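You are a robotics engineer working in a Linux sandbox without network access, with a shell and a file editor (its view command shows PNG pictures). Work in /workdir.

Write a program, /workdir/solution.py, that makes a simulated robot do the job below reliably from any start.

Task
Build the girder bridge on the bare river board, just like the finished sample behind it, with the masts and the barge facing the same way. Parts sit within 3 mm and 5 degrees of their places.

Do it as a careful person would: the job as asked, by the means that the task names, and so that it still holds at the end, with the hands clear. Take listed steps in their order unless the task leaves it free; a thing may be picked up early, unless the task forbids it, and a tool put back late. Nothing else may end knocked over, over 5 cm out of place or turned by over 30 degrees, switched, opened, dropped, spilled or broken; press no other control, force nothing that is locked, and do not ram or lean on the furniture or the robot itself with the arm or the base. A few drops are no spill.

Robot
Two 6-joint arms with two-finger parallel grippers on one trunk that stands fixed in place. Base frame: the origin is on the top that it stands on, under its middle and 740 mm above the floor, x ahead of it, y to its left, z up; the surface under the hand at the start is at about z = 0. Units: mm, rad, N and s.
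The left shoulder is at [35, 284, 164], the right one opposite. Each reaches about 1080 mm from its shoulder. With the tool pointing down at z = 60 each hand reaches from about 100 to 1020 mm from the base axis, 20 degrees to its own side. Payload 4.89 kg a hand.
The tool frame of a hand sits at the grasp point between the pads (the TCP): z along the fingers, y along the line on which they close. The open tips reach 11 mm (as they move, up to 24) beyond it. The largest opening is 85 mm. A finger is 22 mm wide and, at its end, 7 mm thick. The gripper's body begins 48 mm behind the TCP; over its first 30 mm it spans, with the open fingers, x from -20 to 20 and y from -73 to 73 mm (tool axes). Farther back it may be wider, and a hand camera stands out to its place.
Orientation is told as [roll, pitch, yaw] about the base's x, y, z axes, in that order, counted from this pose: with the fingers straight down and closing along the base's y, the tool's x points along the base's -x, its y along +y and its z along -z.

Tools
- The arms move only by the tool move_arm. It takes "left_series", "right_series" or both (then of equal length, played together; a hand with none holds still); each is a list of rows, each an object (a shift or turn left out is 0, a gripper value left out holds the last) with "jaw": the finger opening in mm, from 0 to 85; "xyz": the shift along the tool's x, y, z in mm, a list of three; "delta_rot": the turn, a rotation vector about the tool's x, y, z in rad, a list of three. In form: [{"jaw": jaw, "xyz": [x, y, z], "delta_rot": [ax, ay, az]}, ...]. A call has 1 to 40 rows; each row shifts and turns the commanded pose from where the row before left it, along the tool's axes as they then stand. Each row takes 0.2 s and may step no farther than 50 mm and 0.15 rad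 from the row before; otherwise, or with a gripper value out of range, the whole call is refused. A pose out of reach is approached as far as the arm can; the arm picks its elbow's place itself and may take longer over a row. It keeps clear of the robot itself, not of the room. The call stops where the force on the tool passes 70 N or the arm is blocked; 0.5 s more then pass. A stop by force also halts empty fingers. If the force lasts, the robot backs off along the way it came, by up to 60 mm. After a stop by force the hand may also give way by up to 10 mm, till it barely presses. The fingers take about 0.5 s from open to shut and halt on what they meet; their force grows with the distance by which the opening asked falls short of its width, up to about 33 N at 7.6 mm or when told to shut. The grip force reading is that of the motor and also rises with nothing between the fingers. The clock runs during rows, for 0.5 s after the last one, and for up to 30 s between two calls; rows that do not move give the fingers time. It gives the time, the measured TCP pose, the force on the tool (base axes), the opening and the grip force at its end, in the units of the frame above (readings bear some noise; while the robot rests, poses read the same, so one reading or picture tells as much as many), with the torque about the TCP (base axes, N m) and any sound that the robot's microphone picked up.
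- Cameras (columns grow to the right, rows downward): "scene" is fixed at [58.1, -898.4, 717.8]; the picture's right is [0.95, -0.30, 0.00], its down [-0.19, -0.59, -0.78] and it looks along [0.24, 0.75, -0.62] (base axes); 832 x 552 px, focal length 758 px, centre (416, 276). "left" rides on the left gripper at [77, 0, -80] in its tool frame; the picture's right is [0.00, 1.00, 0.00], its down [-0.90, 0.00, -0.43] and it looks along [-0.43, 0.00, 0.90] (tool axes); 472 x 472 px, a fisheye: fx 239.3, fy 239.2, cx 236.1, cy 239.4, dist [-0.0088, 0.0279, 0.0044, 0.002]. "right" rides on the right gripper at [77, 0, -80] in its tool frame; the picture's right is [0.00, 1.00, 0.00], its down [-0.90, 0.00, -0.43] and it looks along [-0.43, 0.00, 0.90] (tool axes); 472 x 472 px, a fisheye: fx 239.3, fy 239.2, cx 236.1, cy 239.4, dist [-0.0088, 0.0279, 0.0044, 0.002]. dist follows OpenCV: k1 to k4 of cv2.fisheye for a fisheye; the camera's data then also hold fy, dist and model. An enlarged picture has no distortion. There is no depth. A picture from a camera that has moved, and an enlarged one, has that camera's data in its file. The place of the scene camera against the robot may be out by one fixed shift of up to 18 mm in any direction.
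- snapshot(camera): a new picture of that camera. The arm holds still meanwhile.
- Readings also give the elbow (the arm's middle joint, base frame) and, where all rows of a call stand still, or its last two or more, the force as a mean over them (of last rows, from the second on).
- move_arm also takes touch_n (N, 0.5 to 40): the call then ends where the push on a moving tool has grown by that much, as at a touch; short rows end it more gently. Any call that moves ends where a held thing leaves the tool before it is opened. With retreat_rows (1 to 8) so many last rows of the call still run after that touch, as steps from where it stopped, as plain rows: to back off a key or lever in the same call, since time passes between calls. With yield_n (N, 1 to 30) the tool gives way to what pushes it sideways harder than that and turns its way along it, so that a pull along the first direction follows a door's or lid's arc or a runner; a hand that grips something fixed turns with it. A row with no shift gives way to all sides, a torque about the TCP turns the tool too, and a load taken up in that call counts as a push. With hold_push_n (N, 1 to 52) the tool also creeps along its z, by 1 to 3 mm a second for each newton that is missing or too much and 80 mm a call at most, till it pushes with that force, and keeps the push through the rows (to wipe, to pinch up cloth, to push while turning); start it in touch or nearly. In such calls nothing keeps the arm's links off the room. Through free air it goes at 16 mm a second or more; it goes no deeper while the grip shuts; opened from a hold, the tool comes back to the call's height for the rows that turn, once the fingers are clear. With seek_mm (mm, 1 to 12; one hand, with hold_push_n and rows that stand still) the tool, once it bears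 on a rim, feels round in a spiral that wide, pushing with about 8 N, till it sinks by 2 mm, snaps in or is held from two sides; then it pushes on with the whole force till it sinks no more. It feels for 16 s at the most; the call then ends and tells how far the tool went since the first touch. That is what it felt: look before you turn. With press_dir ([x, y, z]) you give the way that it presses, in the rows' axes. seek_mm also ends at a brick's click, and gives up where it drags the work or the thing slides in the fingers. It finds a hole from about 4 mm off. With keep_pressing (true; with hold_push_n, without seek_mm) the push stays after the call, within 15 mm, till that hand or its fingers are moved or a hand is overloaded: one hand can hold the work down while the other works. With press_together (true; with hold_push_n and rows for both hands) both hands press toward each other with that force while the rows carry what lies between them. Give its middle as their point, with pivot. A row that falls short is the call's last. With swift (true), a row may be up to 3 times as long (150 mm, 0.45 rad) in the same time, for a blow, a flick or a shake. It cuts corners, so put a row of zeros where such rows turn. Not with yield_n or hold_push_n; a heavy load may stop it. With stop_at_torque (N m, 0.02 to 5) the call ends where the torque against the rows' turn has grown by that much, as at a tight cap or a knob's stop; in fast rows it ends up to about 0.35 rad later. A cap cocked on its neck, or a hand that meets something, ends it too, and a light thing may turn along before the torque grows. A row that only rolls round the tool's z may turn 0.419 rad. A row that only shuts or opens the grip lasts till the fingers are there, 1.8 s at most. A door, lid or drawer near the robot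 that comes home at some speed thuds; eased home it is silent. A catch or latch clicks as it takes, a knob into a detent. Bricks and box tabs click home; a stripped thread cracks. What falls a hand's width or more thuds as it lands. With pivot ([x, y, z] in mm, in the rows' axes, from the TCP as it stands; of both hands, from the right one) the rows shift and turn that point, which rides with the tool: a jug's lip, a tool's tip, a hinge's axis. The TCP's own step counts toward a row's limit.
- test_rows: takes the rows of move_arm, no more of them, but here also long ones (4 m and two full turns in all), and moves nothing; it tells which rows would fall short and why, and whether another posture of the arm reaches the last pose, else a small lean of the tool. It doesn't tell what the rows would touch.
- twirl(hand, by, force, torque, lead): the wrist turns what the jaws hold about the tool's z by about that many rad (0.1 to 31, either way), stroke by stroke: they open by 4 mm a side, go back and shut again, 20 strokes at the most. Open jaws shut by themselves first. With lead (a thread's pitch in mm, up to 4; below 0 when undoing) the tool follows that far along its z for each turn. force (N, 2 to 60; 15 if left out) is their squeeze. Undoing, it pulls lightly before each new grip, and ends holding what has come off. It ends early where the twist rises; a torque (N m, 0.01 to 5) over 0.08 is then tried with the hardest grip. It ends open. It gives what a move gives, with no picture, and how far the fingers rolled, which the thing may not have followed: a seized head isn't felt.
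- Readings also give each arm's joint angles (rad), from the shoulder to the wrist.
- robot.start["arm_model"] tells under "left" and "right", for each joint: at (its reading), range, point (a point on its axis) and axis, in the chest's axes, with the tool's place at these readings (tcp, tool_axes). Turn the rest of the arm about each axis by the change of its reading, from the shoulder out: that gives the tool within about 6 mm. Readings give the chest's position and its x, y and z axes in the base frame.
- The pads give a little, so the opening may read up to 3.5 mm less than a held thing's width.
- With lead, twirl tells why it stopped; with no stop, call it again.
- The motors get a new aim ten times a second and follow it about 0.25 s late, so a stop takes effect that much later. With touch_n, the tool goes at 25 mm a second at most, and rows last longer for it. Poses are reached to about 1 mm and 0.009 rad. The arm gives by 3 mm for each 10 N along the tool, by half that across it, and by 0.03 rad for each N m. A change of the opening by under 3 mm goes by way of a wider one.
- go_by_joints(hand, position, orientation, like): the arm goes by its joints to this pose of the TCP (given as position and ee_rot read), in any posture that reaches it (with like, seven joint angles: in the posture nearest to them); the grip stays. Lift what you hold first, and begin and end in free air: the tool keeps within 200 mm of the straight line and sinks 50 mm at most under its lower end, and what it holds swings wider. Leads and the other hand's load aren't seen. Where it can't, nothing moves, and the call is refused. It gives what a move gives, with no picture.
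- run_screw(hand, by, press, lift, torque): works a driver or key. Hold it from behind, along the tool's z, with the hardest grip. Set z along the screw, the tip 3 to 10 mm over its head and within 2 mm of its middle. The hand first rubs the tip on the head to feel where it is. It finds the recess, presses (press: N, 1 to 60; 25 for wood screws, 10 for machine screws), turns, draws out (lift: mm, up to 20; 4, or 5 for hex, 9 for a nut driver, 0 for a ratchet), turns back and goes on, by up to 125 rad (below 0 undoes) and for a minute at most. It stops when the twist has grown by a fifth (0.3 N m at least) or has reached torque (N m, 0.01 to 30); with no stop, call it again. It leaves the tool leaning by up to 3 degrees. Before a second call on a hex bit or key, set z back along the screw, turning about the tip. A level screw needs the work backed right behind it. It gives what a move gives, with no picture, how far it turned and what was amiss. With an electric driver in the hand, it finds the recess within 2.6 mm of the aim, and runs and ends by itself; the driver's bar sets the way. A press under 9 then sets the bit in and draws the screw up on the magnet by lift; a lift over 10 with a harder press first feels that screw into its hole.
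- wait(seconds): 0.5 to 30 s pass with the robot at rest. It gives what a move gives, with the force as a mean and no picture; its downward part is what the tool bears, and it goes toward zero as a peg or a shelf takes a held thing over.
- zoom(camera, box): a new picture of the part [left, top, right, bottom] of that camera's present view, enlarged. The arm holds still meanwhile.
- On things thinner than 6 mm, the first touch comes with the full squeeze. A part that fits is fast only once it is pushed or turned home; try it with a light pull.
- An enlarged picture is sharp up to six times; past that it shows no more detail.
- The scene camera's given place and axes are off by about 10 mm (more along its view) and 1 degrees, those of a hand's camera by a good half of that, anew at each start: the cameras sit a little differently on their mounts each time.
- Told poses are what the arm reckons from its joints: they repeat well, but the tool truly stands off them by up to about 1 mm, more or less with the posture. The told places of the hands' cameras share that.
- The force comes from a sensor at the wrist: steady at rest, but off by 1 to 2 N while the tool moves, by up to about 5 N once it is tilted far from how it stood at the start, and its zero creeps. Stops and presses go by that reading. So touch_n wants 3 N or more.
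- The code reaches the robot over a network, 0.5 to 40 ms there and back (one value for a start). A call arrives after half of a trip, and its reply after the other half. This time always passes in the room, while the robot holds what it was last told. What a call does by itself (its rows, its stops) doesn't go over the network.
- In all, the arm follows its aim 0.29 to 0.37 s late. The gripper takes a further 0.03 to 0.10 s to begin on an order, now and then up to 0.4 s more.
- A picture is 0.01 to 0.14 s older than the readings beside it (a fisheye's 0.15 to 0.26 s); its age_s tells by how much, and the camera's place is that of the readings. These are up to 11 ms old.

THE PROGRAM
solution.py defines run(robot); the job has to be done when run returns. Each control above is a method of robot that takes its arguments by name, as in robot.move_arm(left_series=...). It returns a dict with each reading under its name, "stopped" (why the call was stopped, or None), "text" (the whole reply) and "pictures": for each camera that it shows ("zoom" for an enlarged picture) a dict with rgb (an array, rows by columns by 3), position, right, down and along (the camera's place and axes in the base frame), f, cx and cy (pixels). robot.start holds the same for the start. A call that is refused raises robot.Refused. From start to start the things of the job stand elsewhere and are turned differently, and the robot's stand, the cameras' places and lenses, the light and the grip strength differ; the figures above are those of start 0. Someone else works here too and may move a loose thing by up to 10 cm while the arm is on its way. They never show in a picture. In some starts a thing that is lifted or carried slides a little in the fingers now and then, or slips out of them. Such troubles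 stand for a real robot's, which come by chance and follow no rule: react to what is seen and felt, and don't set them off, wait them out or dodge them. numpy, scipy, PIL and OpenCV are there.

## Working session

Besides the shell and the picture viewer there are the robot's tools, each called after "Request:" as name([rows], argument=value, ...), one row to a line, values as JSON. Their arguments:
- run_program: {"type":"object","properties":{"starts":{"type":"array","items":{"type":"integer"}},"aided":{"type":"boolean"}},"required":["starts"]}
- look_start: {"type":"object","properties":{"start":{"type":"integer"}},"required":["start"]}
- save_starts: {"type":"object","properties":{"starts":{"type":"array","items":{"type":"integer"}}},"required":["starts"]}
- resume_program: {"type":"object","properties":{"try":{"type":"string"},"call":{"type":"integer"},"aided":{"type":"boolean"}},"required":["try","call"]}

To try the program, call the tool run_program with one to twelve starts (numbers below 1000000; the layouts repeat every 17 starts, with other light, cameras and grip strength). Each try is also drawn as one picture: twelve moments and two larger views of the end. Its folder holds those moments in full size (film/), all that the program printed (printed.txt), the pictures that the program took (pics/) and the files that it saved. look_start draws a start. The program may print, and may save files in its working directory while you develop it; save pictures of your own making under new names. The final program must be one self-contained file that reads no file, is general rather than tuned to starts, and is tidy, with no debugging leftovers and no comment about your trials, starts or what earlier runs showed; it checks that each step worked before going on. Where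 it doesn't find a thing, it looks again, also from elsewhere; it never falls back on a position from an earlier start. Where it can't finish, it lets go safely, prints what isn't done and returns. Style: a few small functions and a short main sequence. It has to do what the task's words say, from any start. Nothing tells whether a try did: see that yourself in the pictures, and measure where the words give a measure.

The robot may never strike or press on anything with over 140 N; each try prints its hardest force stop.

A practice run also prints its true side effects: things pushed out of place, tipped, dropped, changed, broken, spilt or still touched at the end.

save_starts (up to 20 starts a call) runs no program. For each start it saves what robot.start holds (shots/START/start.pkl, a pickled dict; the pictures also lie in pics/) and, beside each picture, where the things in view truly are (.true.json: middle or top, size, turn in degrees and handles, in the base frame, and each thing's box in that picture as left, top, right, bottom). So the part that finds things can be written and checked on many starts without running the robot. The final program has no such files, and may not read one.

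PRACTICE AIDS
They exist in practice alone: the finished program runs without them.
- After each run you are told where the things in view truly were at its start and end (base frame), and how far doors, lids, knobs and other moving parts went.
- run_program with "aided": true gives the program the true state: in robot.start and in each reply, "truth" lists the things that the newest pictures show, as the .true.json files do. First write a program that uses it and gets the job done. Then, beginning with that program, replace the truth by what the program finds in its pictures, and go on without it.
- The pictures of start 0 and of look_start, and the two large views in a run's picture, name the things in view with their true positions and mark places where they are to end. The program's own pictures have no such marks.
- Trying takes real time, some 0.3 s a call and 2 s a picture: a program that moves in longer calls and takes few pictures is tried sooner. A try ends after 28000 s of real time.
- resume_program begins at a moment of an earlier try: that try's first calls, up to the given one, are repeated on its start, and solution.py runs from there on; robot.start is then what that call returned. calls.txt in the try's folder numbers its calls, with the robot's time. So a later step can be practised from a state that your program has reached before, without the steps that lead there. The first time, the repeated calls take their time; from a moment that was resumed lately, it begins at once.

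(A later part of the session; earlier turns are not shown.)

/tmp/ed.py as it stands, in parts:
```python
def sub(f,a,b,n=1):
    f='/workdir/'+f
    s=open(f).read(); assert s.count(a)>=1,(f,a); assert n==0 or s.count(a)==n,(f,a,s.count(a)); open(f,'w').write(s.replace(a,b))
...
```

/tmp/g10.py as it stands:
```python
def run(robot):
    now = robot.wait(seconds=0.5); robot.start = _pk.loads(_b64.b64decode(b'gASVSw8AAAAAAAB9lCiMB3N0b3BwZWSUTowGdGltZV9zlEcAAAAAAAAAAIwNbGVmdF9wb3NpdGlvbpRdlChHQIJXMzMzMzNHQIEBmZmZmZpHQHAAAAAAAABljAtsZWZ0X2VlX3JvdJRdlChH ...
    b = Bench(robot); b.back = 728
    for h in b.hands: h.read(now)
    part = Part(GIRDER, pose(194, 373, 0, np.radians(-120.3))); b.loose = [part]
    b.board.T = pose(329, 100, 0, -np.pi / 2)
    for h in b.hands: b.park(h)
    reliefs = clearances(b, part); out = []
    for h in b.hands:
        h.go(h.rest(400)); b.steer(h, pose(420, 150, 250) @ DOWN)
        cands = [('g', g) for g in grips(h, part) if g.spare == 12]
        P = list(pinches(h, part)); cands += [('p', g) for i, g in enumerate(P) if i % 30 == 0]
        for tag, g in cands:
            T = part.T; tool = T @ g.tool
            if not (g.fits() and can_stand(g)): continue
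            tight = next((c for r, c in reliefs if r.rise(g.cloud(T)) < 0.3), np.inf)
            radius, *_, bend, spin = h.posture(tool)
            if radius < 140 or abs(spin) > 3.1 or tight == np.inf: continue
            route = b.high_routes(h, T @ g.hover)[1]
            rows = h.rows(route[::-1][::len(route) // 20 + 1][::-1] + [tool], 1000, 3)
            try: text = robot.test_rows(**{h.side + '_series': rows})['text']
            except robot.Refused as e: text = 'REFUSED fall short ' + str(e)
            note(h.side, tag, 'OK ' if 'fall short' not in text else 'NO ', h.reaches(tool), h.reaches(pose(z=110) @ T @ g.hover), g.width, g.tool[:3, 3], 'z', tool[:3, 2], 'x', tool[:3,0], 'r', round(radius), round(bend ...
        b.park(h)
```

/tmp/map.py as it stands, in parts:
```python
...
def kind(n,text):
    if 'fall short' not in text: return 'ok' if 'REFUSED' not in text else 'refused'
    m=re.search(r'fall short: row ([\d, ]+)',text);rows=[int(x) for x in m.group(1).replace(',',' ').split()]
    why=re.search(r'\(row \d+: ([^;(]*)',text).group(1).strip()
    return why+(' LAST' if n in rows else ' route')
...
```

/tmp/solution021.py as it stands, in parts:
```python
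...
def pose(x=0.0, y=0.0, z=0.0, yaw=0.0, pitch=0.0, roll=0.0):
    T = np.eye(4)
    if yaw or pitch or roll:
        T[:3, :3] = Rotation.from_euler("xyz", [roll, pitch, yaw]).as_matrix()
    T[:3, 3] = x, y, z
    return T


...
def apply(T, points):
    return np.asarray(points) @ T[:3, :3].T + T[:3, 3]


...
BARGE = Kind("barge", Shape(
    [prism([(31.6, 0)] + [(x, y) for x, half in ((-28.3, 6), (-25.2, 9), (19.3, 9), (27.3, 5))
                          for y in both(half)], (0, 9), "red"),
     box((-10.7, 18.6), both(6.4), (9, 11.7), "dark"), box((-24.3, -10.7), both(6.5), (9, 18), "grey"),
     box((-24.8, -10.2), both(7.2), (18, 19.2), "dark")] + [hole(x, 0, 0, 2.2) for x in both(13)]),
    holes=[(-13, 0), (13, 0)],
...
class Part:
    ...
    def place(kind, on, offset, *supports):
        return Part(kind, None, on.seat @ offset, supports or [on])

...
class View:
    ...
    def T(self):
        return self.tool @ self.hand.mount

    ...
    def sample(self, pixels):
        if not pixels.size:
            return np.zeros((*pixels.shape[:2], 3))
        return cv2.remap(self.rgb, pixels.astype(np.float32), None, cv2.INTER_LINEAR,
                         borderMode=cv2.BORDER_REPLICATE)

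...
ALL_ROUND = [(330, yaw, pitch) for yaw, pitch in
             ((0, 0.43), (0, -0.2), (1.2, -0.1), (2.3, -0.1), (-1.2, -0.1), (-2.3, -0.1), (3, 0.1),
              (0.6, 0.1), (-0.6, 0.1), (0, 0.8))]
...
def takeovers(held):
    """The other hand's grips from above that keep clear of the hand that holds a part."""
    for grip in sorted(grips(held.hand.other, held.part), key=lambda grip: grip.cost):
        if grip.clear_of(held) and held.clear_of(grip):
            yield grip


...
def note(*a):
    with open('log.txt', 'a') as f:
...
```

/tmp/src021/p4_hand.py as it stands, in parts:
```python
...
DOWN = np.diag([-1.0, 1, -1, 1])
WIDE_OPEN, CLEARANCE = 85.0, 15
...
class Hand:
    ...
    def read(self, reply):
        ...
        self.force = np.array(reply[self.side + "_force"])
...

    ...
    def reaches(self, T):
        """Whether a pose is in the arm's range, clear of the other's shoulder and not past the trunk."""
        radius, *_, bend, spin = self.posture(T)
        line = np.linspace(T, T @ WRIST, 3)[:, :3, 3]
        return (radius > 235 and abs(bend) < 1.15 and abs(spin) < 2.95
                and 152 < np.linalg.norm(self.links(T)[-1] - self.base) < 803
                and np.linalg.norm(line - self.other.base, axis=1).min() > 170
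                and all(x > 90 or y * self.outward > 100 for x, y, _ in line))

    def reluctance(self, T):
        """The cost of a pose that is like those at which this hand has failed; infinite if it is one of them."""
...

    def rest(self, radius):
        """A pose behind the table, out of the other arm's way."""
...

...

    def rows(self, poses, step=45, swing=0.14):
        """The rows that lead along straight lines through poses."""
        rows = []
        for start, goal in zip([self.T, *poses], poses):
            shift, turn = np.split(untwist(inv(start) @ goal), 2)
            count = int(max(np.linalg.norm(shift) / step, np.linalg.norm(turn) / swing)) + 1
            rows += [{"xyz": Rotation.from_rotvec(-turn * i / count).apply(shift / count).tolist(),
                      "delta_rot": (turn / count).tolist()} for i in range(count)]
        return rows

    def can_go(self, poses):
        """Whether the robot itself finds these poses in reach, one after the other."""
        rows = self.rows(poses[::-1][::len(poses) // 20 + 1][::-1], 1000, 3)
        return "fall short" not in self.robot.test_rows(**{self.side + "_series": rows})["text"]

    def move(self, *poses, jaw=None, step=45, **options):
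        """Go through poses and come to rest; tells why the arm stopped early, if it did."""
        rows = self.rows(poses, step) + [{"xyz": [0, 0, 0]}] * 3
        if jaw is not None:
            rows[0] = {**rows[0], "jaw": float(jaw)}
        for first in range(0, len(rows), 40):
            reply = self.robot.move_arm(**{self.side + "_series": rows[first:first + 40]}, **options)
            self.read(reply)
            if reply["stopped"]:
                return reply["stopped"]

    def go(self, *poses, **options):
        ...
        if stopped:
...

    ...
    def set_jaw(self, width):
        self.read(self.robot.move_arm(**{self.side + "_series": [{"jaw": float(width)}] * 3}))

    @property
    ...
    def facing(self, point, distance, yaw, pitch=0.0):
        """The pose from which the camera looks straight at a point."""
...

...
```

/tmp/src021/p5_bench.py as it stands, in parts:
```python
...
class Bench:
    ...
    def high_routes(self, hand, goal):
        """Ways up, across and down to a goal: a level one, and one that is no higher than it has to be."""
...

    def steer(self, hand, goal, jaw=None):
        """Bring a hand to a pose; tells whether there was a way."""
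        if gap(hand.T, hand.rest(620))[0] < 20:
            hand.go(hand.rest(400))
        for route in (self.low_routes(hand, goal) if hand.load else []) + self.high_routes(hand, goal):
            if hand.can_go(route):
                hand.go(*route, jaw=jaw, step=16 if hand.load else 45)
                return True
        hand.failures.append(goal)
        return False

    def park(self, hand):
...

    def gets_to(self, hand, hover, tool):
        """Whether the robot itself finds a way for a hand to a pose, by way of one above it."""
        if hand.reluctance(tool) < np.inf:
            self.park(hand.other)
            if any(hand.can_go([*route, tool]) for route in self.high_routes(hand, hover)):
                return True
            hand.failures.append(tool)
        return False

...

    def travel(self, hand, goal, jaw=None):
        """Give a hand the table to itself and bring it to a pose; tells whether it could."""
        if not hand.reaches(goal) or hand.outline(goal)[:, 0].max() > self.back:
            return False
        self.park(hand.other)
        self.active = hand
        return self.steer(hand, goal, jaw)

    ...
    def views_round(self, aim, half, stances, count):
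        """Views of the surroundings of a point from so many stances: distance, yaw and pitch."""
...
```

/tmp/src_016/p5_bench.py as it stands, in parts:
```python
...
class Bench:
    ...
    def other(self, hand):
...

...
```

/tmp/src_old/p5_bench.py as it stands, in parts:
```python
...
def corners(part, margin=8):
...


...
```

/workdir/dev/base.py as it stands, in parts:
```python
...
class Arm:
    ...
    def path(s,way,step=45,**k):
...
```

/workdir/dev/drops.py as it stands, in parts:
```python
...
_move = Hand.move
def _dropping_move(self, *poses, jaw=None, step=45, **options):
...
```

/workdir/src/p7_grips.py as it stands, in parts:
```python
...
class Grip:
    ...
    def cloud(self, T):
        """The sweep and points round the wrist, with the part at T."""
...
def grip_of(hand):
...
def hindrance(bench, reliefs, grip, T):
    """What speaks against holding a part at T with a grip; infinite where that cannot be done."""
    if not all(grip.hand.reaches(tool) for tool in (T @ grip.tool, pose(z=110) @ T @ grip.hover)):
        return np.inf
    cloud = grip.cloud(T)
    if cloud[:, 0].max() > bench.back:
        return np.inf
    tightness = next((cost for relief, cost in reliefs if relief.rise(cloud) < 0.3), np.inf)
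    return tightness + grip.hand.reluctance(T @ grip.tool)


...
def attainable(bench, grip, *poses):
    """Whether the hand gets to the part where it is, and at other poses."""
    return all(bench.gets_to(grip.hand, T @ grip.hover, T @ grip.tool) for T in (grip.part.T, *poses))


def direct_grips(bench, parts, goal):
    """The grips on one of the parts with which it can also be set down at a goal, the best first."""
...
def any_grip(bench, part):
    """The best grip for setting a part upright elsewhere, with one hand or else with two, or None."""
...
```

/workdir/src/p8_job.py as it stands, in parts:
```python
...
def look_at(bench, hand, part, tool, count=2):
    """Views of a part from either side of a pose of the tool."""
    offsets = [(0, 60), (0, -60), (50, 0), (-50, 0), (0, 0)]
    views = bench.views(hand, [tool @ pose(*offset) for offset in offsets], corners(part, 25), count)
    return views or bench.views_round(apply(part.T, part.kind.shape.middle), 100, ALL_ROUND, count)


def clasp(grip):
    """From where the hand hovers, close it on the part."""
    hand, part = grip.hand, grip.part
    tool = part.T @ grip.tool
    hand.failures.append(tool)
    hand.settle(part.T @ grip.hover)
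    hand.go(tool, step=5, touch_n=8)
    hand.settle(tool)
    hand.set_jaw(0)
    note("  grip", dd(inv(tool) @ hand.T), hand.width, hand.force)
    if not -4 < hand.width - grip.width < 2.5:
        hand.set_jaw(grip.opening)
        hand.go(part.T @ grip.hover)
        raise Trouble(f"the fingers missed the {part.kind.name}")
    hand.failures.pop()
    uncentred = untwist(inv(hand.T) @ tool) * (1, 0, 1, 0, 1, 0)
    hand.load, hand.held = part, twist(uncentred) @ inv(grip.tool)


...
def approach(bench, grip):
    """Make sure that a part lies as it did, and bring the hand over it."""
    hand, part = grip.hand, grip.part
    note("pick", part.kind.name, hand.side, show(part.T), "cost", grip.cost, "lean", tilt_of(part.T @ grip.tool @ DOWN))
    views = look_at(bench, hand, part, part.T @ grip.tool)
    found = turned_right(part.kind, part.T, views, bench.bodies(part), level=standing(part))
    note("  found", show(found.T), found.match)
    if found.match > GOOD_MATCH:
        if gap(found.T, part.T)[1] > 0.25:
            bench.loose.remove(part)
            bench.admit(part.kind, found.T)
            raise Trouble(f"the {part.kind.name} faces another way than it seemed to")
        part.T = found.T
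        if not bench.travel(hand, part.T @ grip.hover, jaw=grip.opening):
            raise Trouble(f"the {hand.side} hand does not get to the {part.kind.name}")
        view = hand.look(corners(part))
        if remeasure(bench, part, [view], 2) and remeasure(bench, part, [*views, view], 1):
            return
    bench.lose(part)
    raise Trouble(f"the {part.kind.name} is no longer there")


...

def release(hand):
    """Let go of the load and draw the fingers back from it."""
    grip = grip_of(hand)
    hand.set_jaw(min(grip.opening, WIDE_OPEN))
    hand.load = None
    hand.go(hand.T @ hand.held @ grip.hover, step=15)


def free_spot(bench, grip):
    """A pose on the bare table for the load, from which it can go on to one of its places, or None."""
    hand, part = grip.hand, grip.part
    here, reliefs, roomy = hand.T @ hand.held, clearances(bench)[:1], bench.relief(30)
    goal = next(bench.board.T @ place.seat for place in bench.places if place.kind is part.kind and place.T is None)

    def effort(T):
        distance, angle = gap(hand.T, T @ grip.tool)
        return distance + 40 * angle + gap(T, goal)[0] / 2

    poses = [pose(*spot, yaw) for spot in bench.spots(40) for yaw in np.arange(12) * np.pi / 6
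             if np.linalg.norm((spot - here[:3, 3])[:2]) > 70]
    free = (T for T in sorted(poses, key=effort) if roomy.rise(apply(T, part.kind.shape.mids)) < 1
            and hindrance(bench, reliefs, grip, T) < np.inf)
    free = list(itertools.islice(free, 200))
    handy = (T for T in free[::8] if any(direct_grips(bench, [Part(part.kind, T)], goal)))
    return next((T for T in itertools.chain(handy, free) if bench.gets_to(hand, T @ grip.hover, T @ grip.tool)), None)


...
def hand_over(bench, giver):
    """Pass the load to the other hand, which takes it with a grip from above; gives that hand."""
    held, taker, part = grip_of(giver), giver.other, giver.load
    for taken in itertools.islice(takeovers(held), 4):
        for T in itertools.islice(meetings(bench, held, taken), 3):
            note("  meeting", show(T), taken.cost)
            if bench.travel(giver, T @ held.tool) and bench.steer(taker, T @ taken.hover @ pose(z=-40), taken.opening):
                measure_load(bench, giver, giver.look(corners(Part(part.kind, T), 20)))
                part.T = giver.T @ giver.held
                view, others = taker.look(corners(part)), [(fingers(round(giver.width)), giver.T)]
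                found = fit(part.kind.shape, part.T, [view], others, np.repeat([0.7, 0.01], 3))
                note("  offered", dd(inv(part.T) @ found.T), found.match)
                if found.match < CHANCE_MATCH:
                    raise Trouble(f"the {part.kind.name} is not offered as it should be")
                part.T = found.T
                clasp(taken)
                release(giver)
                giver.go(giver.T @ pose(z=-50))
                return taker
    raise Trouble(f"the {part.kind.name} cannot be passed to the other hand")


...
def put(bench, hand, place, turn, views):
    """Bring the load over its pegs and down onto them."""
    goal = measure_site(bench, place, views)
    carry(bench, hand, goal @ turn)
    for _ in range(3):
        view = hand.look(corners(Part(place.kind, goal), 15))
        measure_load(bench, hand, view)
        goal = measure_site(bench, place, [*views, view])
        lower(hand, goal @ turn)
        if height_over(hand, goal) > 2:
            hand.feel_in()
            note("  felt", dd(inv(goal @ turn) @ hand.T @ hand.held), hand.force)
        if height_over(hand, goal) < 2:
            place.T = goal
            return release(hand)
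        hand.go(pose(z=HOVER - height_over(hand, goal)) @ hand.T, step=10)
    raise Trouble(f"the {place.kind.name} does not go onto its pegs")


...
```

```bash
cd /workdir; python - <<'EOF'
import sys; sys.path.insert(0,'/tmp')
from ed import sub
sub('src/p4_hand.py', '''    def rows(self, poses, step=45, swing=0.14):
        """The rows that lead along straight lines through poses."""''', '''    def rows(self, poses, jaw, step, swing=0.14):
        """The rows that lead along straight lines through poses, with the jaw at a new width if one is given."""''')
sub('src/p4_hand.py', '''                      "delta_rot": (turn / count).tolist()} for i in range(count)]
        return rows

    def can_go(self, poses):
        """Whether the robot itself finds these poses in reach, one after the other."""
        rows = self.rows(poses[::-1][::len(poses) // 20 + 1][::-1], 1000, 3)
''', '''                      "delta_rot": (turn / count).tolist()} for i in range(count)]
        if jaw is not None:
            rows[0]["jaw"] = float(jaw)
        return rows

    def can_go(self, poses, jaw):
        """Whether the robot itself finds these poses in reach, one after the other."""
        rows = self.rows(poses[::-1][::len(poses) // 20 + 1][::-1], jaw, 1000, 3)
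''')
sub('src/p4_hand.py', '''        rows = self.rows(poses, step) + [{"xyz": [0, 0, 0]}] * 3
        if jaw is not None:
            rows[0] = {**rows[0], "jaw": float(jaw)}
''', '''        rows = self.rows(poses, jaw, step) + [{"xyz": [0, 0, 0]}] * 3
''')
sub('src/p4_hand.py', "axis=1).min() > 170", "axis=1).min() > 150")
sub('src/p5_bench.py', "if hand.can_go(route):", "if hand.can_go(route, jaw):")
sub('src/p5_bench.py', '''    def gets_to(self, hand, hover, tool):
        """Whether the robot itself finds a way for a hand to a pose, by way of one above it."""
        if hand.reluctance(tool) < np.inf:
            self.park(hand.other)
            if any(hand.can_go([*route, tool]) for route in self.high_routes(hand, hover)):
''', '''    def gets_to(self, grip, T):
        """Whether the robot itself finds a way to a grip on a part at T."""
        hand, tool = grip.hand, T @ grip.tool
        if hand.reluctance(tool) < np.inf:
            self.park(hand.other)
            if any(hand.can_go([*route, tool], grip.opening) for route in self.high_routes(hand, T @ grip.hover)):
''')
sub('src/p7_grips.py', "bench.gets_to(grip.hand, T @ grip.hover, T @ grip.tool) for T in", "bench.gets_to(grip, T) for T in")
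sub('src/p8_job.py', "if bench.gets_to(hand, T @ grip.hover, T @ grip.tool)), None)", "if bench.gets_to(grip, T)), None)")
sub('src/p7_grips.py', "if cloud[:, 0].max() > bench.back:\n        return np.inf", "if cloud[:, 0].max() > bench.back - 4:\n        return np.inf")
sub('src/p8_job.py', '''    """Views of a part from either side of a pose of the tool."""
    offsets = [(0, 60), (0, -60), (50, 0), (-50, 0), (0, 0)]
    views = bench.views(hand, [tool @ pose(*offset) for offset in offsets], corners(part, 25), count)
    return views or bench.views_round(apply(part.T, part.kind.shape.middle), 100, ALL_ROUND, count)
''', '''    """Views of a part from either side of a pose of the tool, or else from farther off."""
    near = [tool @ pose(*offset) for offset in ((0, 60), (0, -60), (50, 0), (-50, 0), (0, 0))]
    far = [hand.facing(apply(part.T, part.kind.shape.middle), *stance) for stance in ALL_ROUND]
    return bench.views(hand, near + far, corners(part, 25), count)
''')
sub('src/p8_job.py', '''def release(hand):
    """Let go of the load and draw the fingers back from it."""
    grip = grip_of(hand)
    hand.set_jaw(min(grip.opening, WIDE_OPEN))
    hand.load = None
    hand.go(hand.T @ hand.held @ grip.hover, step=15)
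''', '''def release(hand, peel=0.0):
    """Let go of the load and draw the fingers back; a slight turn first peels off a part that clings to a pad."""
    grip, part = grip_of(hand), hand.T @ hand.held
    hand.set_jaw(min(grip.opening, WIDE_OPEN))
    hand.load = None
    if peel:
        hand.move(hand.T @ pose(yaw=peel), touch_n=8)
    hand.go(part @ grip.hover, step=15)
''')
sub('src/p8_job.py', "            return release(hand)\n", "            return release(hand, peel=0.08 * (place.kind is BARGE))\n")
EOF
sed -i 's/Bench.gets_to=lambda self,hand,hover,tool: True/Bench.gets_to=lambda self,grip,T: True/' /tmp/plan.py
cat dev/drops.py; cat /tmp/modes.py; cat dev/resume.sh
python - <<'EOF'
s=open('/tmp/g10.py').read()
i=s.index("    reliefs = clearances")
s=s[:i]+'''
    b.sample.T = b.board.T @ pose(0, 335)
    L, Rr = b.hands
    Rr.go(Rr.rest(400)); b.steer(Rr, pose(420, 150, 250) @ DOWN); b.active = Rr
    for g in direct_grips(b, [part], b.board.T @ b.places[9].seat):
        note('direct', g.hand.side, g.tool[:3, 3], g.cost, b.gets_to(g, part.T))
    g = any_grip(b, part)
    note('any', g.hand.side, g.tool[:3, 3], g.cost)
'''
open('/tmp/g10b.py','w').write(s)
EOF
dev/build.sh /tmp/g10b.py
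```

```text
# ---- dev: forced drops
import zlib as _zl
_X = dict(mode=None, left=4)
MOST_SETBACKS, _LIMIT = 8, 4200
_run = run
class _Over(BaseException): pass
def run(robot):
    _X['rng'] = rng = np.random.default_rng(_zl.crc32(robot.start['pictures']['left']['rgb'].tobytes()))
    _X['mode'] = _MODES[int(rng.integers(len(_MODES)))]
    _X['kinds'] = [_KINDS[n] for n in [*rng.choice(['girder', 'girder', 'barge', 'brace', 'deck', 'pier', 'abutment'], 5, replace=False), 'brace', 'mast', 'mast']]
    note('MODE', _X['mode'], [k.name for k in _X['kinds']]); print('MODE', _X['mode'])
    try: _run(robot)
    except _Over: print('dev time limit')
_move = Hand.move
def _dropping_move(self, *poses, jaw=None, step=45, **options):
    if _tm.time() - _T0 > _LIMIT: raise _Over()
    rng, names = _X['rng'], [_sys._getframe(i).f_code.co_name for i in range(1, 6)]
    if _X['mode'] == 'drop' and self.load and step == 16 and names[-2:] == ['carry', 'put'] and _X['left'] and rng.random() < {'pier': .1, 'abutment': .1, 'deck': .2, 'barge': .2, 'girder': .25}.get(self.load.kind.name, .45):
        _X['left'] -= 1
        rows = self.rows(poses, step); n = max(int(len(rows) - rng.uniform(1, 17)), 2)
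        rows = rows[:n + 3] + [{"xyz": [0, 0, 0]}] * 2; rows[n] = {**rows[n], 'jaw': min(self.width + 16, 85.)}
        for first in range(0, len(rows), 40):
            self.read(self.robot.move_arm(**{self.side + "_series": rows[first:first + 40]}))
        note('FORCED DROP', self.load.kind.name, show(self.T @ self.held))
        self.set_jaw(0); _B[0].setbacks -= 1
        return 'forced drop'
    return _move(self, *poses, jaw=jaw, step=step, **options)
Hand.move = _dropping_move
_advance = advance
def advance(bench):
    if _X['mode'] != 'tip': return _advance(bench)
    gather(bench)
    if any(not standing(p) for p in bench.loose): return _advance(bench)
    checkpoint(bench)
    if not _X['kinds']: return True
    rng, kind = _X['rng'], _X['kinds'].pop()
    parts = [p for p in bench.loose if p.kind is kind]
    grip = parts and any_grip(bench, parts[rng.integers(len(parts))])
    if not grip: return False
    pick(bench, grip); hand = grip.hand
    relief = Relief(bench.bodies(), 60); spots = [s for s in bench.spots(30) if relief.rise(s[None]) < 1]
    for _ in range(3000):
        T = pose(*spots[rng.integers(len(spots))], rng.uniform(-3.2, 3.2), rng.uniform(1.0, 1.9 if kind in (BRACE, DECK, BARGE) else 1.3)) @ pose(yaw=rng.uniform(-3.2, 3.2)) @ pose(*-kind.shape.middle) @ grip.tool
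        cloud = hand.outline(T); T[2, 3] += Relief.rise(relief, cloud) + 12
        if apply(T @ hand.held, kind.shape.mids)[:, 2].min() < 75 and hand.reaches(T) and bench.travel(hand, T): break
    note('FORCED TIP', kind.name, show(hand.T @ hand.held))
    hand.set_jaw(85); hand.go(hand.T @ pose(z=-50), step=10); hand.set_jaw(0); bench.setbacks -= 1
    raise Trouble('forced tip')
_MODES = ['drop', 'drop', 'drop', 'tip']
#!/bin/bash
# resume.sh run call  : append the saved state to solution.py
cd /workdir; python -c "
import pickle,base64
print('_RESUME =',repr(base64.b64encode(pickle.load(open('runs/$1/checkpoints.pkl','rb'))[$2]).decode()))" >> solution.py
1986 solution.py
```

Request:
resume_program(try="021_start78", call=1)

```text
start 78: the program crashed; ended at 68 s after 56 calls; force stops 0; side effects: none; picture: runs/028_start78/film.png
truly, at the start (base frame, mm): stone pier middle [189.0, 90.0, 26.0], turned 92.0 degrees; red barge middle [508.0, 3.0, 10.0], turned -98.0 degrees; stone abutment middle [485.0, -202.0, 31.0], turned -73.0 degrees; track deck middle [441.0, -70.0, 9.0], turned -96.0 degrees; green top brace middle [477.0, -342.0, 5.0], turned 152.0 degrees; catenary mast middle [441.0, 155.0, 43.0], turned -57.0 degrees; green side girder middle [240.0, -242.0, 35.0], turned -127.0 degrees; green side girder middle [336.0, -186.0, 35.0], turned 86.0 degrees; stone abutment middle [167.0, 160.0, 31.0], turned -130.0 degrees; track deck middle [546.0, 408.0, 9.0], turned 24.0 degrees; green top brace middle [314.0, 506.0, 5.0], turned 87.0 degrees; catenary mast middle [438.0, 209.0, 43.0], turned 70.0 degrees; green side girder middle [189.0, 376.0, 35.0], turned -120.0 degrees; green side girder middle [401.0, 384.0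, 35.0], turned 77.0 degrees; black headlamp middle [456.0, 627.0, 10.0], turned 160.0 degrees; black headlamp middle [396.0, 635.0, 10.0], turned -160.0 degrees
truly, at the end (base frame, mm): stone pier middle [189.0, 90.0, 26.0], turned 92.0 degrees; red barge middle [508.0, 3.0, 10.0], turned -98.0 degrees; stone abutment middle [485.0, -202.0, 31.0], turned -73.0 degrees; track deck middle [441.0, -70.0, 9.0], turned -96.0 degrees; green top brace middle [477.0, -342.0, 5.0], turned 152.0 degrees; catenary mast middle [441.0, 155.0, 43.0], turned -57.0 degrees; green side girder middle [240.0, -242.0, 35.0], turned -127.0 degrees; green side girder middle [336.0, -186.0, 35.0], turned 86.0 degrees; stone abutment middle [167.0, 160.0, 31.0], turned -130.0 degrees; track deck middle [546.0, 408.0, 9.0], turned 24.0 degrees; green top brace middle [314.0, 506.0, 5.0], turned 87.0 degrees; catenary mast middle [438.0, 209.0, 43.0], turned 70.0 degrees; green side girder middle [189.0, 376.0, 35.0], turned -120.0 degrees; green side girder middle [401.0, 384.0, 35.0], turned 77.0 degrees
Traceback (most recent call last):
  File "solution.py", line 1986, in run
    note('any', g.hand.side, g.tool[:3, 3], g.cost)
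                ^^^^^^
AttributeError: 'NoneType' object has no attribute 'hand'
```

```bash
cd /workdir; cat runs/028_start78/log.txt | cut -c1-200
```

```text
[c12 v0 42s]   >> test right hand would fall short: row 12, 13 (row 12: the arm would meet the other arm; short by 83.0 mm and 0.0 rad; no clear posture reaches the last pose from here; it does with t
[c13 v0 42s]   >> test right hand would fall short: row 12, 13 (row 12: the arm would meet the other arm; short by 83.0 mm and 0.0 rad; no clear posture reaches the last pose from here; it does with t
[c13 v0 42s] direct right [-20.     0.    72.53] 1 False
[c14 v0 43s]   >> test right hand would fall short: row 19 (row 19: the arm would meet the other arm; short by 86.0 mm and 0.0 rad; no clear posture reaches the last pose from here; it does with the t
[c15 v0 43s]   >> test right hand would fall short: row 19 (row 19: the arm would meet the other arm; short by 86.0 mm and 0.0 rad; no clear posture reaches the last pose from here; it does with the t
[c15 v0 43s] direct right [32.82  0.   74.66] 10.25 False
[c16 v0 43s]   >> test right hand would fall short: row 13, 14 (row 13: the arm would meet the other arm; short by 36.0 mm and 0.0 rad; no clear posture reaches the last pose from here; it does with t
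[c17 v0 44s]   >> test right hand would fall short: row 13, 14 (row 13: the arm would meet the other arm; short by 36.0 mm and 0.0 rad; no clear posture reaches the last pose from here; it does with t
[c17 v0 44s] direct right [32.82 -0.   74.66] 10.25 False
[c22 v0 62s]   >> test left hand would fall short: row 19 (row 19: the arm would meet the robot's body; short by 138.0 mm and 0.0 rad; no clear posture reaches the last pose from here; it does with th
[c23 v0 62s]   >> test left hand would fall short: row 19 (row 19: the arm would meet the robot's body; short by 32.0 mm and 0.0 rad; no clear posture reaches the last pose from here; it does with the
[c24 v0 63s]   >> test left hand would fall short: row 19 (row 19: the arm would meet the robot's body; short by 155.0 mm and 0.0 rad; no clear posture reaches the last pose from here; it does with th
[c25 v0 64s]   >> test left hand would fall short: row 18, 19 (row 18: the arm would meet the robot's body; short by 8.0 mm and 0.017 rad; no clear posture reaches the last pose from here; it does wit
[c26 v0 64s]   >> test left hand would fall short: row 19 (row 19: the arm would meet the robot's body; short by 132.0 mm and 0.0 rad; no clear posture reaches the last pose from here; it does with th
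[c27 v0 65s]   >> test left hand would fall short: row 19 (row 19: the arm would meet the robot's body; short by 9.0 mm and 0.0 rad; no clear posture reaches the last pose from here; it does with the 
[c28 v0 65s]   >> test left hand would fall short: row 19 (row 19: the arm would meet the robot's body; short by 169.0 mm and 0.0 rad; no clear posture reaches the last pose from here; it does with th
[c29 v0 66s]   >> test left hand would fall short: row 18, 19 (row 18: the arm would meet the robot's body; short by 7.0 mm and 0.017 rad; no clear posture reaches the last pose from here; it does wit
[c30 v0 66s]   >> test left hand would fall short: row 19 (row 19: the arm would meet the robot's body; short by 152.0 mm and 0.0 rad; no clear posture reaches the last pose from here; it does with th
[c31 v0 67s]   >> test left hand would fall short: row 19 (row 19: the arm would meet the robot's body; short by 30.0 mm and 0.0 rad; no clear posture reaches the last pose from here; it does with the
[c32 v0 67s]   >> test left hand would fall short: row 19 (row 19: the arm would meet the robot's body; short by 126.0 mm and 0.0 rad; no clear posture reaches the last pose from here; it does with th
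[c33 v0 68s]   >> test left hand would fall short: row 19 (row 19: the arm would meet the robot's body; short by 5.0 mm and 0.0 rad; no clear posture reaches the last pose from here; it does with the 
[c34 v0 69s]   >> test left hand would fall short: row 18 (row 18: the arm would meet the robot's body; short by 78.0 mm and 0.035 rad; no clear posture reaches the last pose from here)
[c35 v0 69s]   >> test left hand would fall short: row 18 (row 18: the arm would meet the robot's body; short by 31.0 mm and 0.07 rad; no clear posture reaches the last pose from here)
[c36 v0 70s]   >> test left hand would fall short: row 18 (row 18: the arm would meet the robot's body; short by 78.0 mm and 0.035 rad; no clear posture reaches the last pose from here)
[c37 v0 70s]   >> test left hand would fall short: row 18 (row 18: the arm would meet the robot's body; short by 27.0 mm and 0.035 rad; no clear posture reaches the last pose from here)
[c38 v0 71s]   >> test left hand would fall short: row 19 (row 19: the arm would meet the robot's body; short by 170.0 mm and 0.0 rad; no clear posture reaches the last pose from here)
[c39 v0 71s]   >> test left hand would fall short: row 19 (row 19: the arm would meet the robot's body; short by 50.0 mm and 0.0 rad; no clear posture reaches the last pose from here)
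[c40 v0 72s]   >> test left hand would fall short: row 19 (row 19: the arm would meet the robot's body; short by 149.0 mm and 0.0 rad; no clear posture reaches the last pose from here; it does with th
[c41 v0 72s]   >> test left hand would fall short: row 19 (row 19: the arm would meet the robot's body; short by 23.0 mm and 0.0 rad; no clear posture reaches the last pose from here; it does with the
[c42 v0 74s]   >> test right hand would fall short: row 15, 16, 17, 18 (row 15: joint 3 at its end (1 is at the shoulder); short by 86.0 mm and 0.14 rad; no clear posture reaches the last pose from he
[c43 v0 74s]   >> test right hand would fall short: row 18 (row 18: the arm would meet the other arm; short by 8.0 mm and 0.0 rad; no clear posture reaches the last pose from here; it does with the to
[c44 v0 76s]   >> test right hand would fall short: row 19 (row 19: the arm would meet the other arm; short by 46.0 mm and 0.035 rad; no clear posture reaches the last pose from here; it does with the
[c45 v0 77s]   >> test right hand would fall short: row 19 (row 19: the arm would meet the other arm; short by 28.0 mm and 0.035 rad; no clear posture reaches the last pose from here; it does with the
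[c46 v0 78s]   >> test right hand would fall short: row 17 (row 17: the arm would meet the other arm; short by 49.0 mm and 0.017 rad; no clear posture reaches the last pose from here; it does with the
[c47 v0 79s]   >> test right hand would fall short: row 17 (row 17: the arm would meet the other arm; short by 24.0 mm and 0.017 rad; no clear posture reaches the last pose from here; it does with the
[c48 v0 80s]   >> test right hand would fall short: row 19 (row 19: the arm would meet the other arm; short by 44.0 mm and 0.017 rad; no clear posture reaches the last pose from here; it does with the
[c49 v0 81s]   >> test right hand would fall short: row 19 (row 19: the arm would meet the other arm; short by 28.0 mm and 0.017 rad; no clear posture reaches the last pose from here; it does with the
[c50 v0 82s]   >> test left hand would fall short: row 18 (row 18: the arm would meet the robot's body; short by 77.0 mm and 0.035 rad; no clear posture reaches the last pose from here)
[c51 v0 82s]   >> test left hand would fall short: row 18 (row 18: the arm would meet the robot's body; short by 27.0 mm and 0.07 rad; no clear posture reaches the last pose from here)
[c52 v0 83s]   >> test left hand would fall short: row 18 (row 18: the arm would meet the robot's body; short by 79.0 mm and 0.017 rad; no clear posture reaches the last pose from here)
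[c53 v0 83s]   >> test left hand would fall short: row 18 (row 18: the arm would meet the robot's body; short by 25.0 mm and 0.035 rad; no clear posture reaches the last pose from here)
[c54 v0 84s]   >> test left hand would fall short: row 20 (row 20: the arm would meet the robot's body; short by 132.0 mm and 0.0 rad; no clear posture reaches the last pose from here; it does with th
[c55 v0 84s]   >> test left hand would fall short: row 20 (row 20: the arm would meet the robot's body; short by 42.0 mm and 0.0 rad; no clear posture reaches the last pose from here; it does with the
```

```bash
cd /workdir; python - <<'EOF'
import sys; sys.path.insert(0,'/tmp')
from ed import sub
sub('src/p4_hand.py', '''    def rows(self, poses, jaw, step, swing=0.14):
        """The rows that lead along straight lines through poses, with the jaw at a new width if one is given."""''', '''    def rows(self, poses, step, swing=0.14):
        """The rows that lead along straight lines through poses."""''')
sub('src/p4_hand.py', '''        if jaw is not None:
            rows[0]["jaw"] = float(jaw)
        return rows

    def can_go(self, poses, jaw):
        """Whether the robot itself finds these poses in reach, one after the other."""
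        rows = self.rows(poses[::-1][::len(poses) // 20 + 1][::-1], jaw, 1000, 3)
''', '''        return rows

    def can_go(self, poses):
        """Whether the robot itself finds these poses in reach, one after the other, with the jaw as it is."""
        rows = self.rows(poses[::-1][::len(poses) // 20 + 1][::-1], 1000, 3)
''')
sub('src/p4_hand.py', "def move(self, *poses, jaw=None, step=45, **options):", "def move(self, *poses, step=45, **options):")
sub('src/p4_hand.py', "self.rows(poses, jaw, step) +", "self.rows(poses, step) +")
sub('src/p4_hand.py', '''        self.read(self.robot.move_arm(**{self.side + "_series": [{"jaw": float(width)}] * 3}))
''', '''        if abs(width - self.width) > 1:
            self.read(self.robot.move_arm(**{self.side + "_series": [{"jaw": float(width)}] * 3}))
''')
sub('src/p5_bench.py', "def steer(self, hand, goal, jaw=None):", "def steer(self, hand, goal):")
sub('src/p5_bench.py', '''            if hand.can_go(route, jaw):
                hand.go(*route, jaw=jaw, step=16 if hand.load else 45)''', '''            if hand.can_go(route):
                hand.go(*route, step=16 if hand.load else 45)''')
sub('src/p5_bench.py', '''            self.park(hand.other)
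            if any(hand.can_go([*route, tool], grip.opening) for''', '''            self.park(hand.other)
            if not hand.load:
                hand.set_jaw(grip.opening)
            if any(hand.can_go([*route, tool]) for''')
sub('src/p5_bench.py', "def travel(self, hand, goal, jaw=None):", "def travel(self, hand, goal):")
sub('src/p5_bench.py', "return self.steer(hand, goal, jaw)", "return self.steer(hand, goal)")
sub('src/p8_job.py', '''    views = look_at(bench, hand, part, part.T @ grip.tool)
''', '''    hand.set_jaw(grip.opening)
    views = look_at(bench, hand, part, part.T @ grip.tool)
''')
sub('src/p8_job.py', "bench.travel(hand, part.T @ grip.hover, jaw=grip.opening)", "bench.travel(hand, part.T @ grip.hover)")
sub('src/p8_job.py', '''    for taken in itertools.islice(takeovers(held), 4):
''', '''    for taken in itertools.islice(takeovers(held), 4):
        taker.set_jaw(taken.opening)
''')
sub('src/p8_job.py', "bench.steer(taker, T @ taken.hover @ pose(z=-40), taken.opening):", "bench.steer(taker, T @ taken.hover @ pose(z=-40)):")
sub('dev/drops.py', "def _dropping_move(self, *poses, jaw=None, step=45, **options):", "def _dropping_move(self, *poses, step=45, **options):")
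sub('dev/drops.py', "return _move(self, *poses, jaw=jaw, step=step, **options)", "return _move(self, *poses, step=step, **options)")
EOF
grep -n "jaw" src/*.py; dev/build.sh /tmp/g10b.py
```

```text
src/p4_hand.py:127:        """Whether the robot itself finds these poses in reach, one after the other, with the jaw as it is."""
src/p4_hand.py:162:    def set_jaw(self, width):
src/p4_hand.py:164:            self.read(self.robot.move_arm(**{self.side + "_series": [{"jaw": float(width)}] * 3}))
src/p5_bench.py:104:        hand.set_jaw(WIDE_OPEN)
src/p5_bench.py:155:                hand.set_jaw(grip.opening)
src/p8_job.py:20:    hand.set_jaw(0)
src/p8_job.py:23:        hand.set_jaw(grip.opening)
src/p8_job.py:46:    hand.set_jaw(grip.opening)
src/p8_job.py:138:    hand.set_jaw(min(grip.opening, WIDE_OPEN))
src/p8_job.py:186:        taker.set_jaw(taken.opening)
1989 solution.py
```

Request:
resume_program(try="021_start78", call=1)

```text
start 78: the program ran to its end; ended at 50 s after 22 calls; force stops 0; side effects: none; picture: runs/029_start78/film.png
truly, at the start (base frame, mm): stone pier middle [189.0, 90.0, 26.0], turned 92.0 degrees; red barge middle [508.0, 3.0, 10.0], turned -98.0 degrees; stone abutment middle [485.0, -202.0, 31.0], turned -73.0 degrees; track deck middle [441.0, -70.0, 9.0], turned -96.0 degrees; green top brace middle [477.0, -342.0, 5.0], turned 152.0 degrees; catenary mast middle [441.0, 155.0, 43.0], turned -57.0 degrees; green side girder middle [240.0, -242.0, 35.0], turned -127.0 degrees; green side girder middle [336.0, -186.0, 35.0], turned 86.0 degrees; stone abutment middle [167.0, 160.0, 31.0], turned -130.0 degrees; track deck middle [546.0, 408.0, 9.0], turned 24.0 degrees; green top brace middle [314.0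, 506.0, 5.0], turned 87.0 degrees; catenary mast middle [438.0, 209.0, 43.0], turned 70.0 degrees; green side girder middle [189.0, 376.0, 35.0], turned -120.0 degrees; green side girder middle [401.0, 384.0, 35.0], turned 77.0 degrees; black headlamp middle [456.0, 627.0, 10.0], turned 160.0 degrees; black headlamp middle [396.0, 635.0, 10.0], turned -160.0 degrees
truly, at the end (base frame, mm): stone pier middle [189.0, 90.0, 26.0], turned 92.0 degrees; red barge middle [508.0, 3.0, 10.0], turned -98.0 degrees; stone abutment middle [485.0, -202.0, 31.0], turned -73.0 degrees; track deck middle [441.0, -70.0, 9.0], turned -96.0 degrees; green top brace middle [477.0, -342.0, 5.0], turned 152.0 degrees; catenary mast middle [441.0, 155.0, 43.0], turned -57.0 degrees; green side girder middle [240.0, -242.0, 35.0], turned -127.0 degrees; green side girder middle [336.0, -186.0, 35.0], turned 86.0 degrees; stone abutment middle [167.0, 160.0, 31.0], turned -130.0 degrees; track deck middle [546.0, 408.0, 9.0], turned 24.0 degrees; green top brace middle [314.0, 506.0, 5.0], turned 87.0 degrees; catenary mast middle [438.0, 209.0, 43.0], turned 70.0 degrees; green side girder middle [189.0, 376.0, 35.0], turned -120.0 degrees; green side girder middle [401.0, 384.0, 35.0], turned 77.0 degrees; river board middle [329.0, 100.0, 10.0], turned -90.0 degrees
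```

```bash
cd /workdir; cat runs/029_start78/log.txt | cut -c1-200
```

```text
[c13 v0 46s]   >> test right hand would fall short: row 12, 13 (row 12: the arm would meet the other arm; short by 34.0 mm and 0.0 rad; another posture of the arm reaches the last pose)
[c14 v0 46s]   >> test right hand would fall short: row 12, 13 (row 12: the arm would meet the other arm; short by 34.0 mm and 0.0 rad; another posture of the arm reaches the last pose)
[c14 v0 46s] direct right [-20.     0.    72.53] 1 False
[c15 v0 46s] direct right [32.82  0.   74.66] 10.25 True
[c16 v0 47s] direct right [32.82 -0.   74.66] 10.25 True
[c18 v0 49s] direct right [32.82  0.   74.66] 20.25 True
[c19 v0 49s] direct right [32.82 -0.   74.66] 20.25 True
[c21 v0 51s] any right [32.82  0.   74.66] 10.25
```

```bash
cd /workdir; python - <<'EOF'
import sys; sys.path.insert(0,'/tmp')
from ed import sub
sub('src/p4_hand.py', '''        if abs(width - self.width) > 1:
            self.read(self.robot.move_arm(''', '''        self.read(self.robot.move_arm(''')
EOF
cat > /tmp/chk.py <<'EOF'
# reads a run_program text from stdin is not available; placeholder
EOF
OMP_NUM_THREADS=1 OPENBLAS_NUM_THREADS=1 timeout 500 python /tmp/plan.py 10 7 6 2>&1 | tail; dev/final.sh /tmp/final.py; dev/build.sh; rm -rf /tmp/src030; cp -r src /tmp/src030
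```

```text
10 pie:l[14,0.0,54] abu:l[18,0.0,60] abu:l[32,0.0,60] bar:l1/3/3[34,0.0,86] dec:l[43,0.2,114] dec:l0/12/0[26,0.3,101] gir:l[27,0.0,98] gir:l[29,0.0,98] gir:l[21,0.0,150] gir:r1/0/0[22,0.0,150] bra:r[38,0.7,150] bra:l[36,0.5,150] mas:l[25,0.0,154] mas:l[15,0.0,154] 8 5
7 pie:l[30,0.0,120] abu:l[16,0.0,73] abu:l[30,0.0,99] bar:l0/12/3[37,0.0,45] dec:l[18,0.1,84] dec:l2/3/0[24,0.5,93] gir:l[24,0.0,98] gir:l[26,0.0,99] gir:r[19,0.0,150] gir:r2/0/0[18,0.0,150] bra:r[33,0.6,150] bra:l[36,0.4,150] mas:l[39,0.0,103] mas:l[43,0.0,103] 8 5
6 pie:r[33,0.0,56] abu:r[28,0.0,99] abu:r[19,0.0,109] bar:r4/0/3[26,0.0,90] dec:r[23,0.3,84] dec:r1/0/0[13,0.2,88] gir:r[28,0.0,98] gir:r[25,0.0,98] gir:r[24,0.0,150] gir:r[28,0.0,160] bra:r[31,0.5,150] bra:r[34,0.5,150] mas:r[31,0.0,154] mas:r[22,0.0,154] 8 6
unused local guesses score
unused local guesses score
1884 lines
1972 solution.py
```

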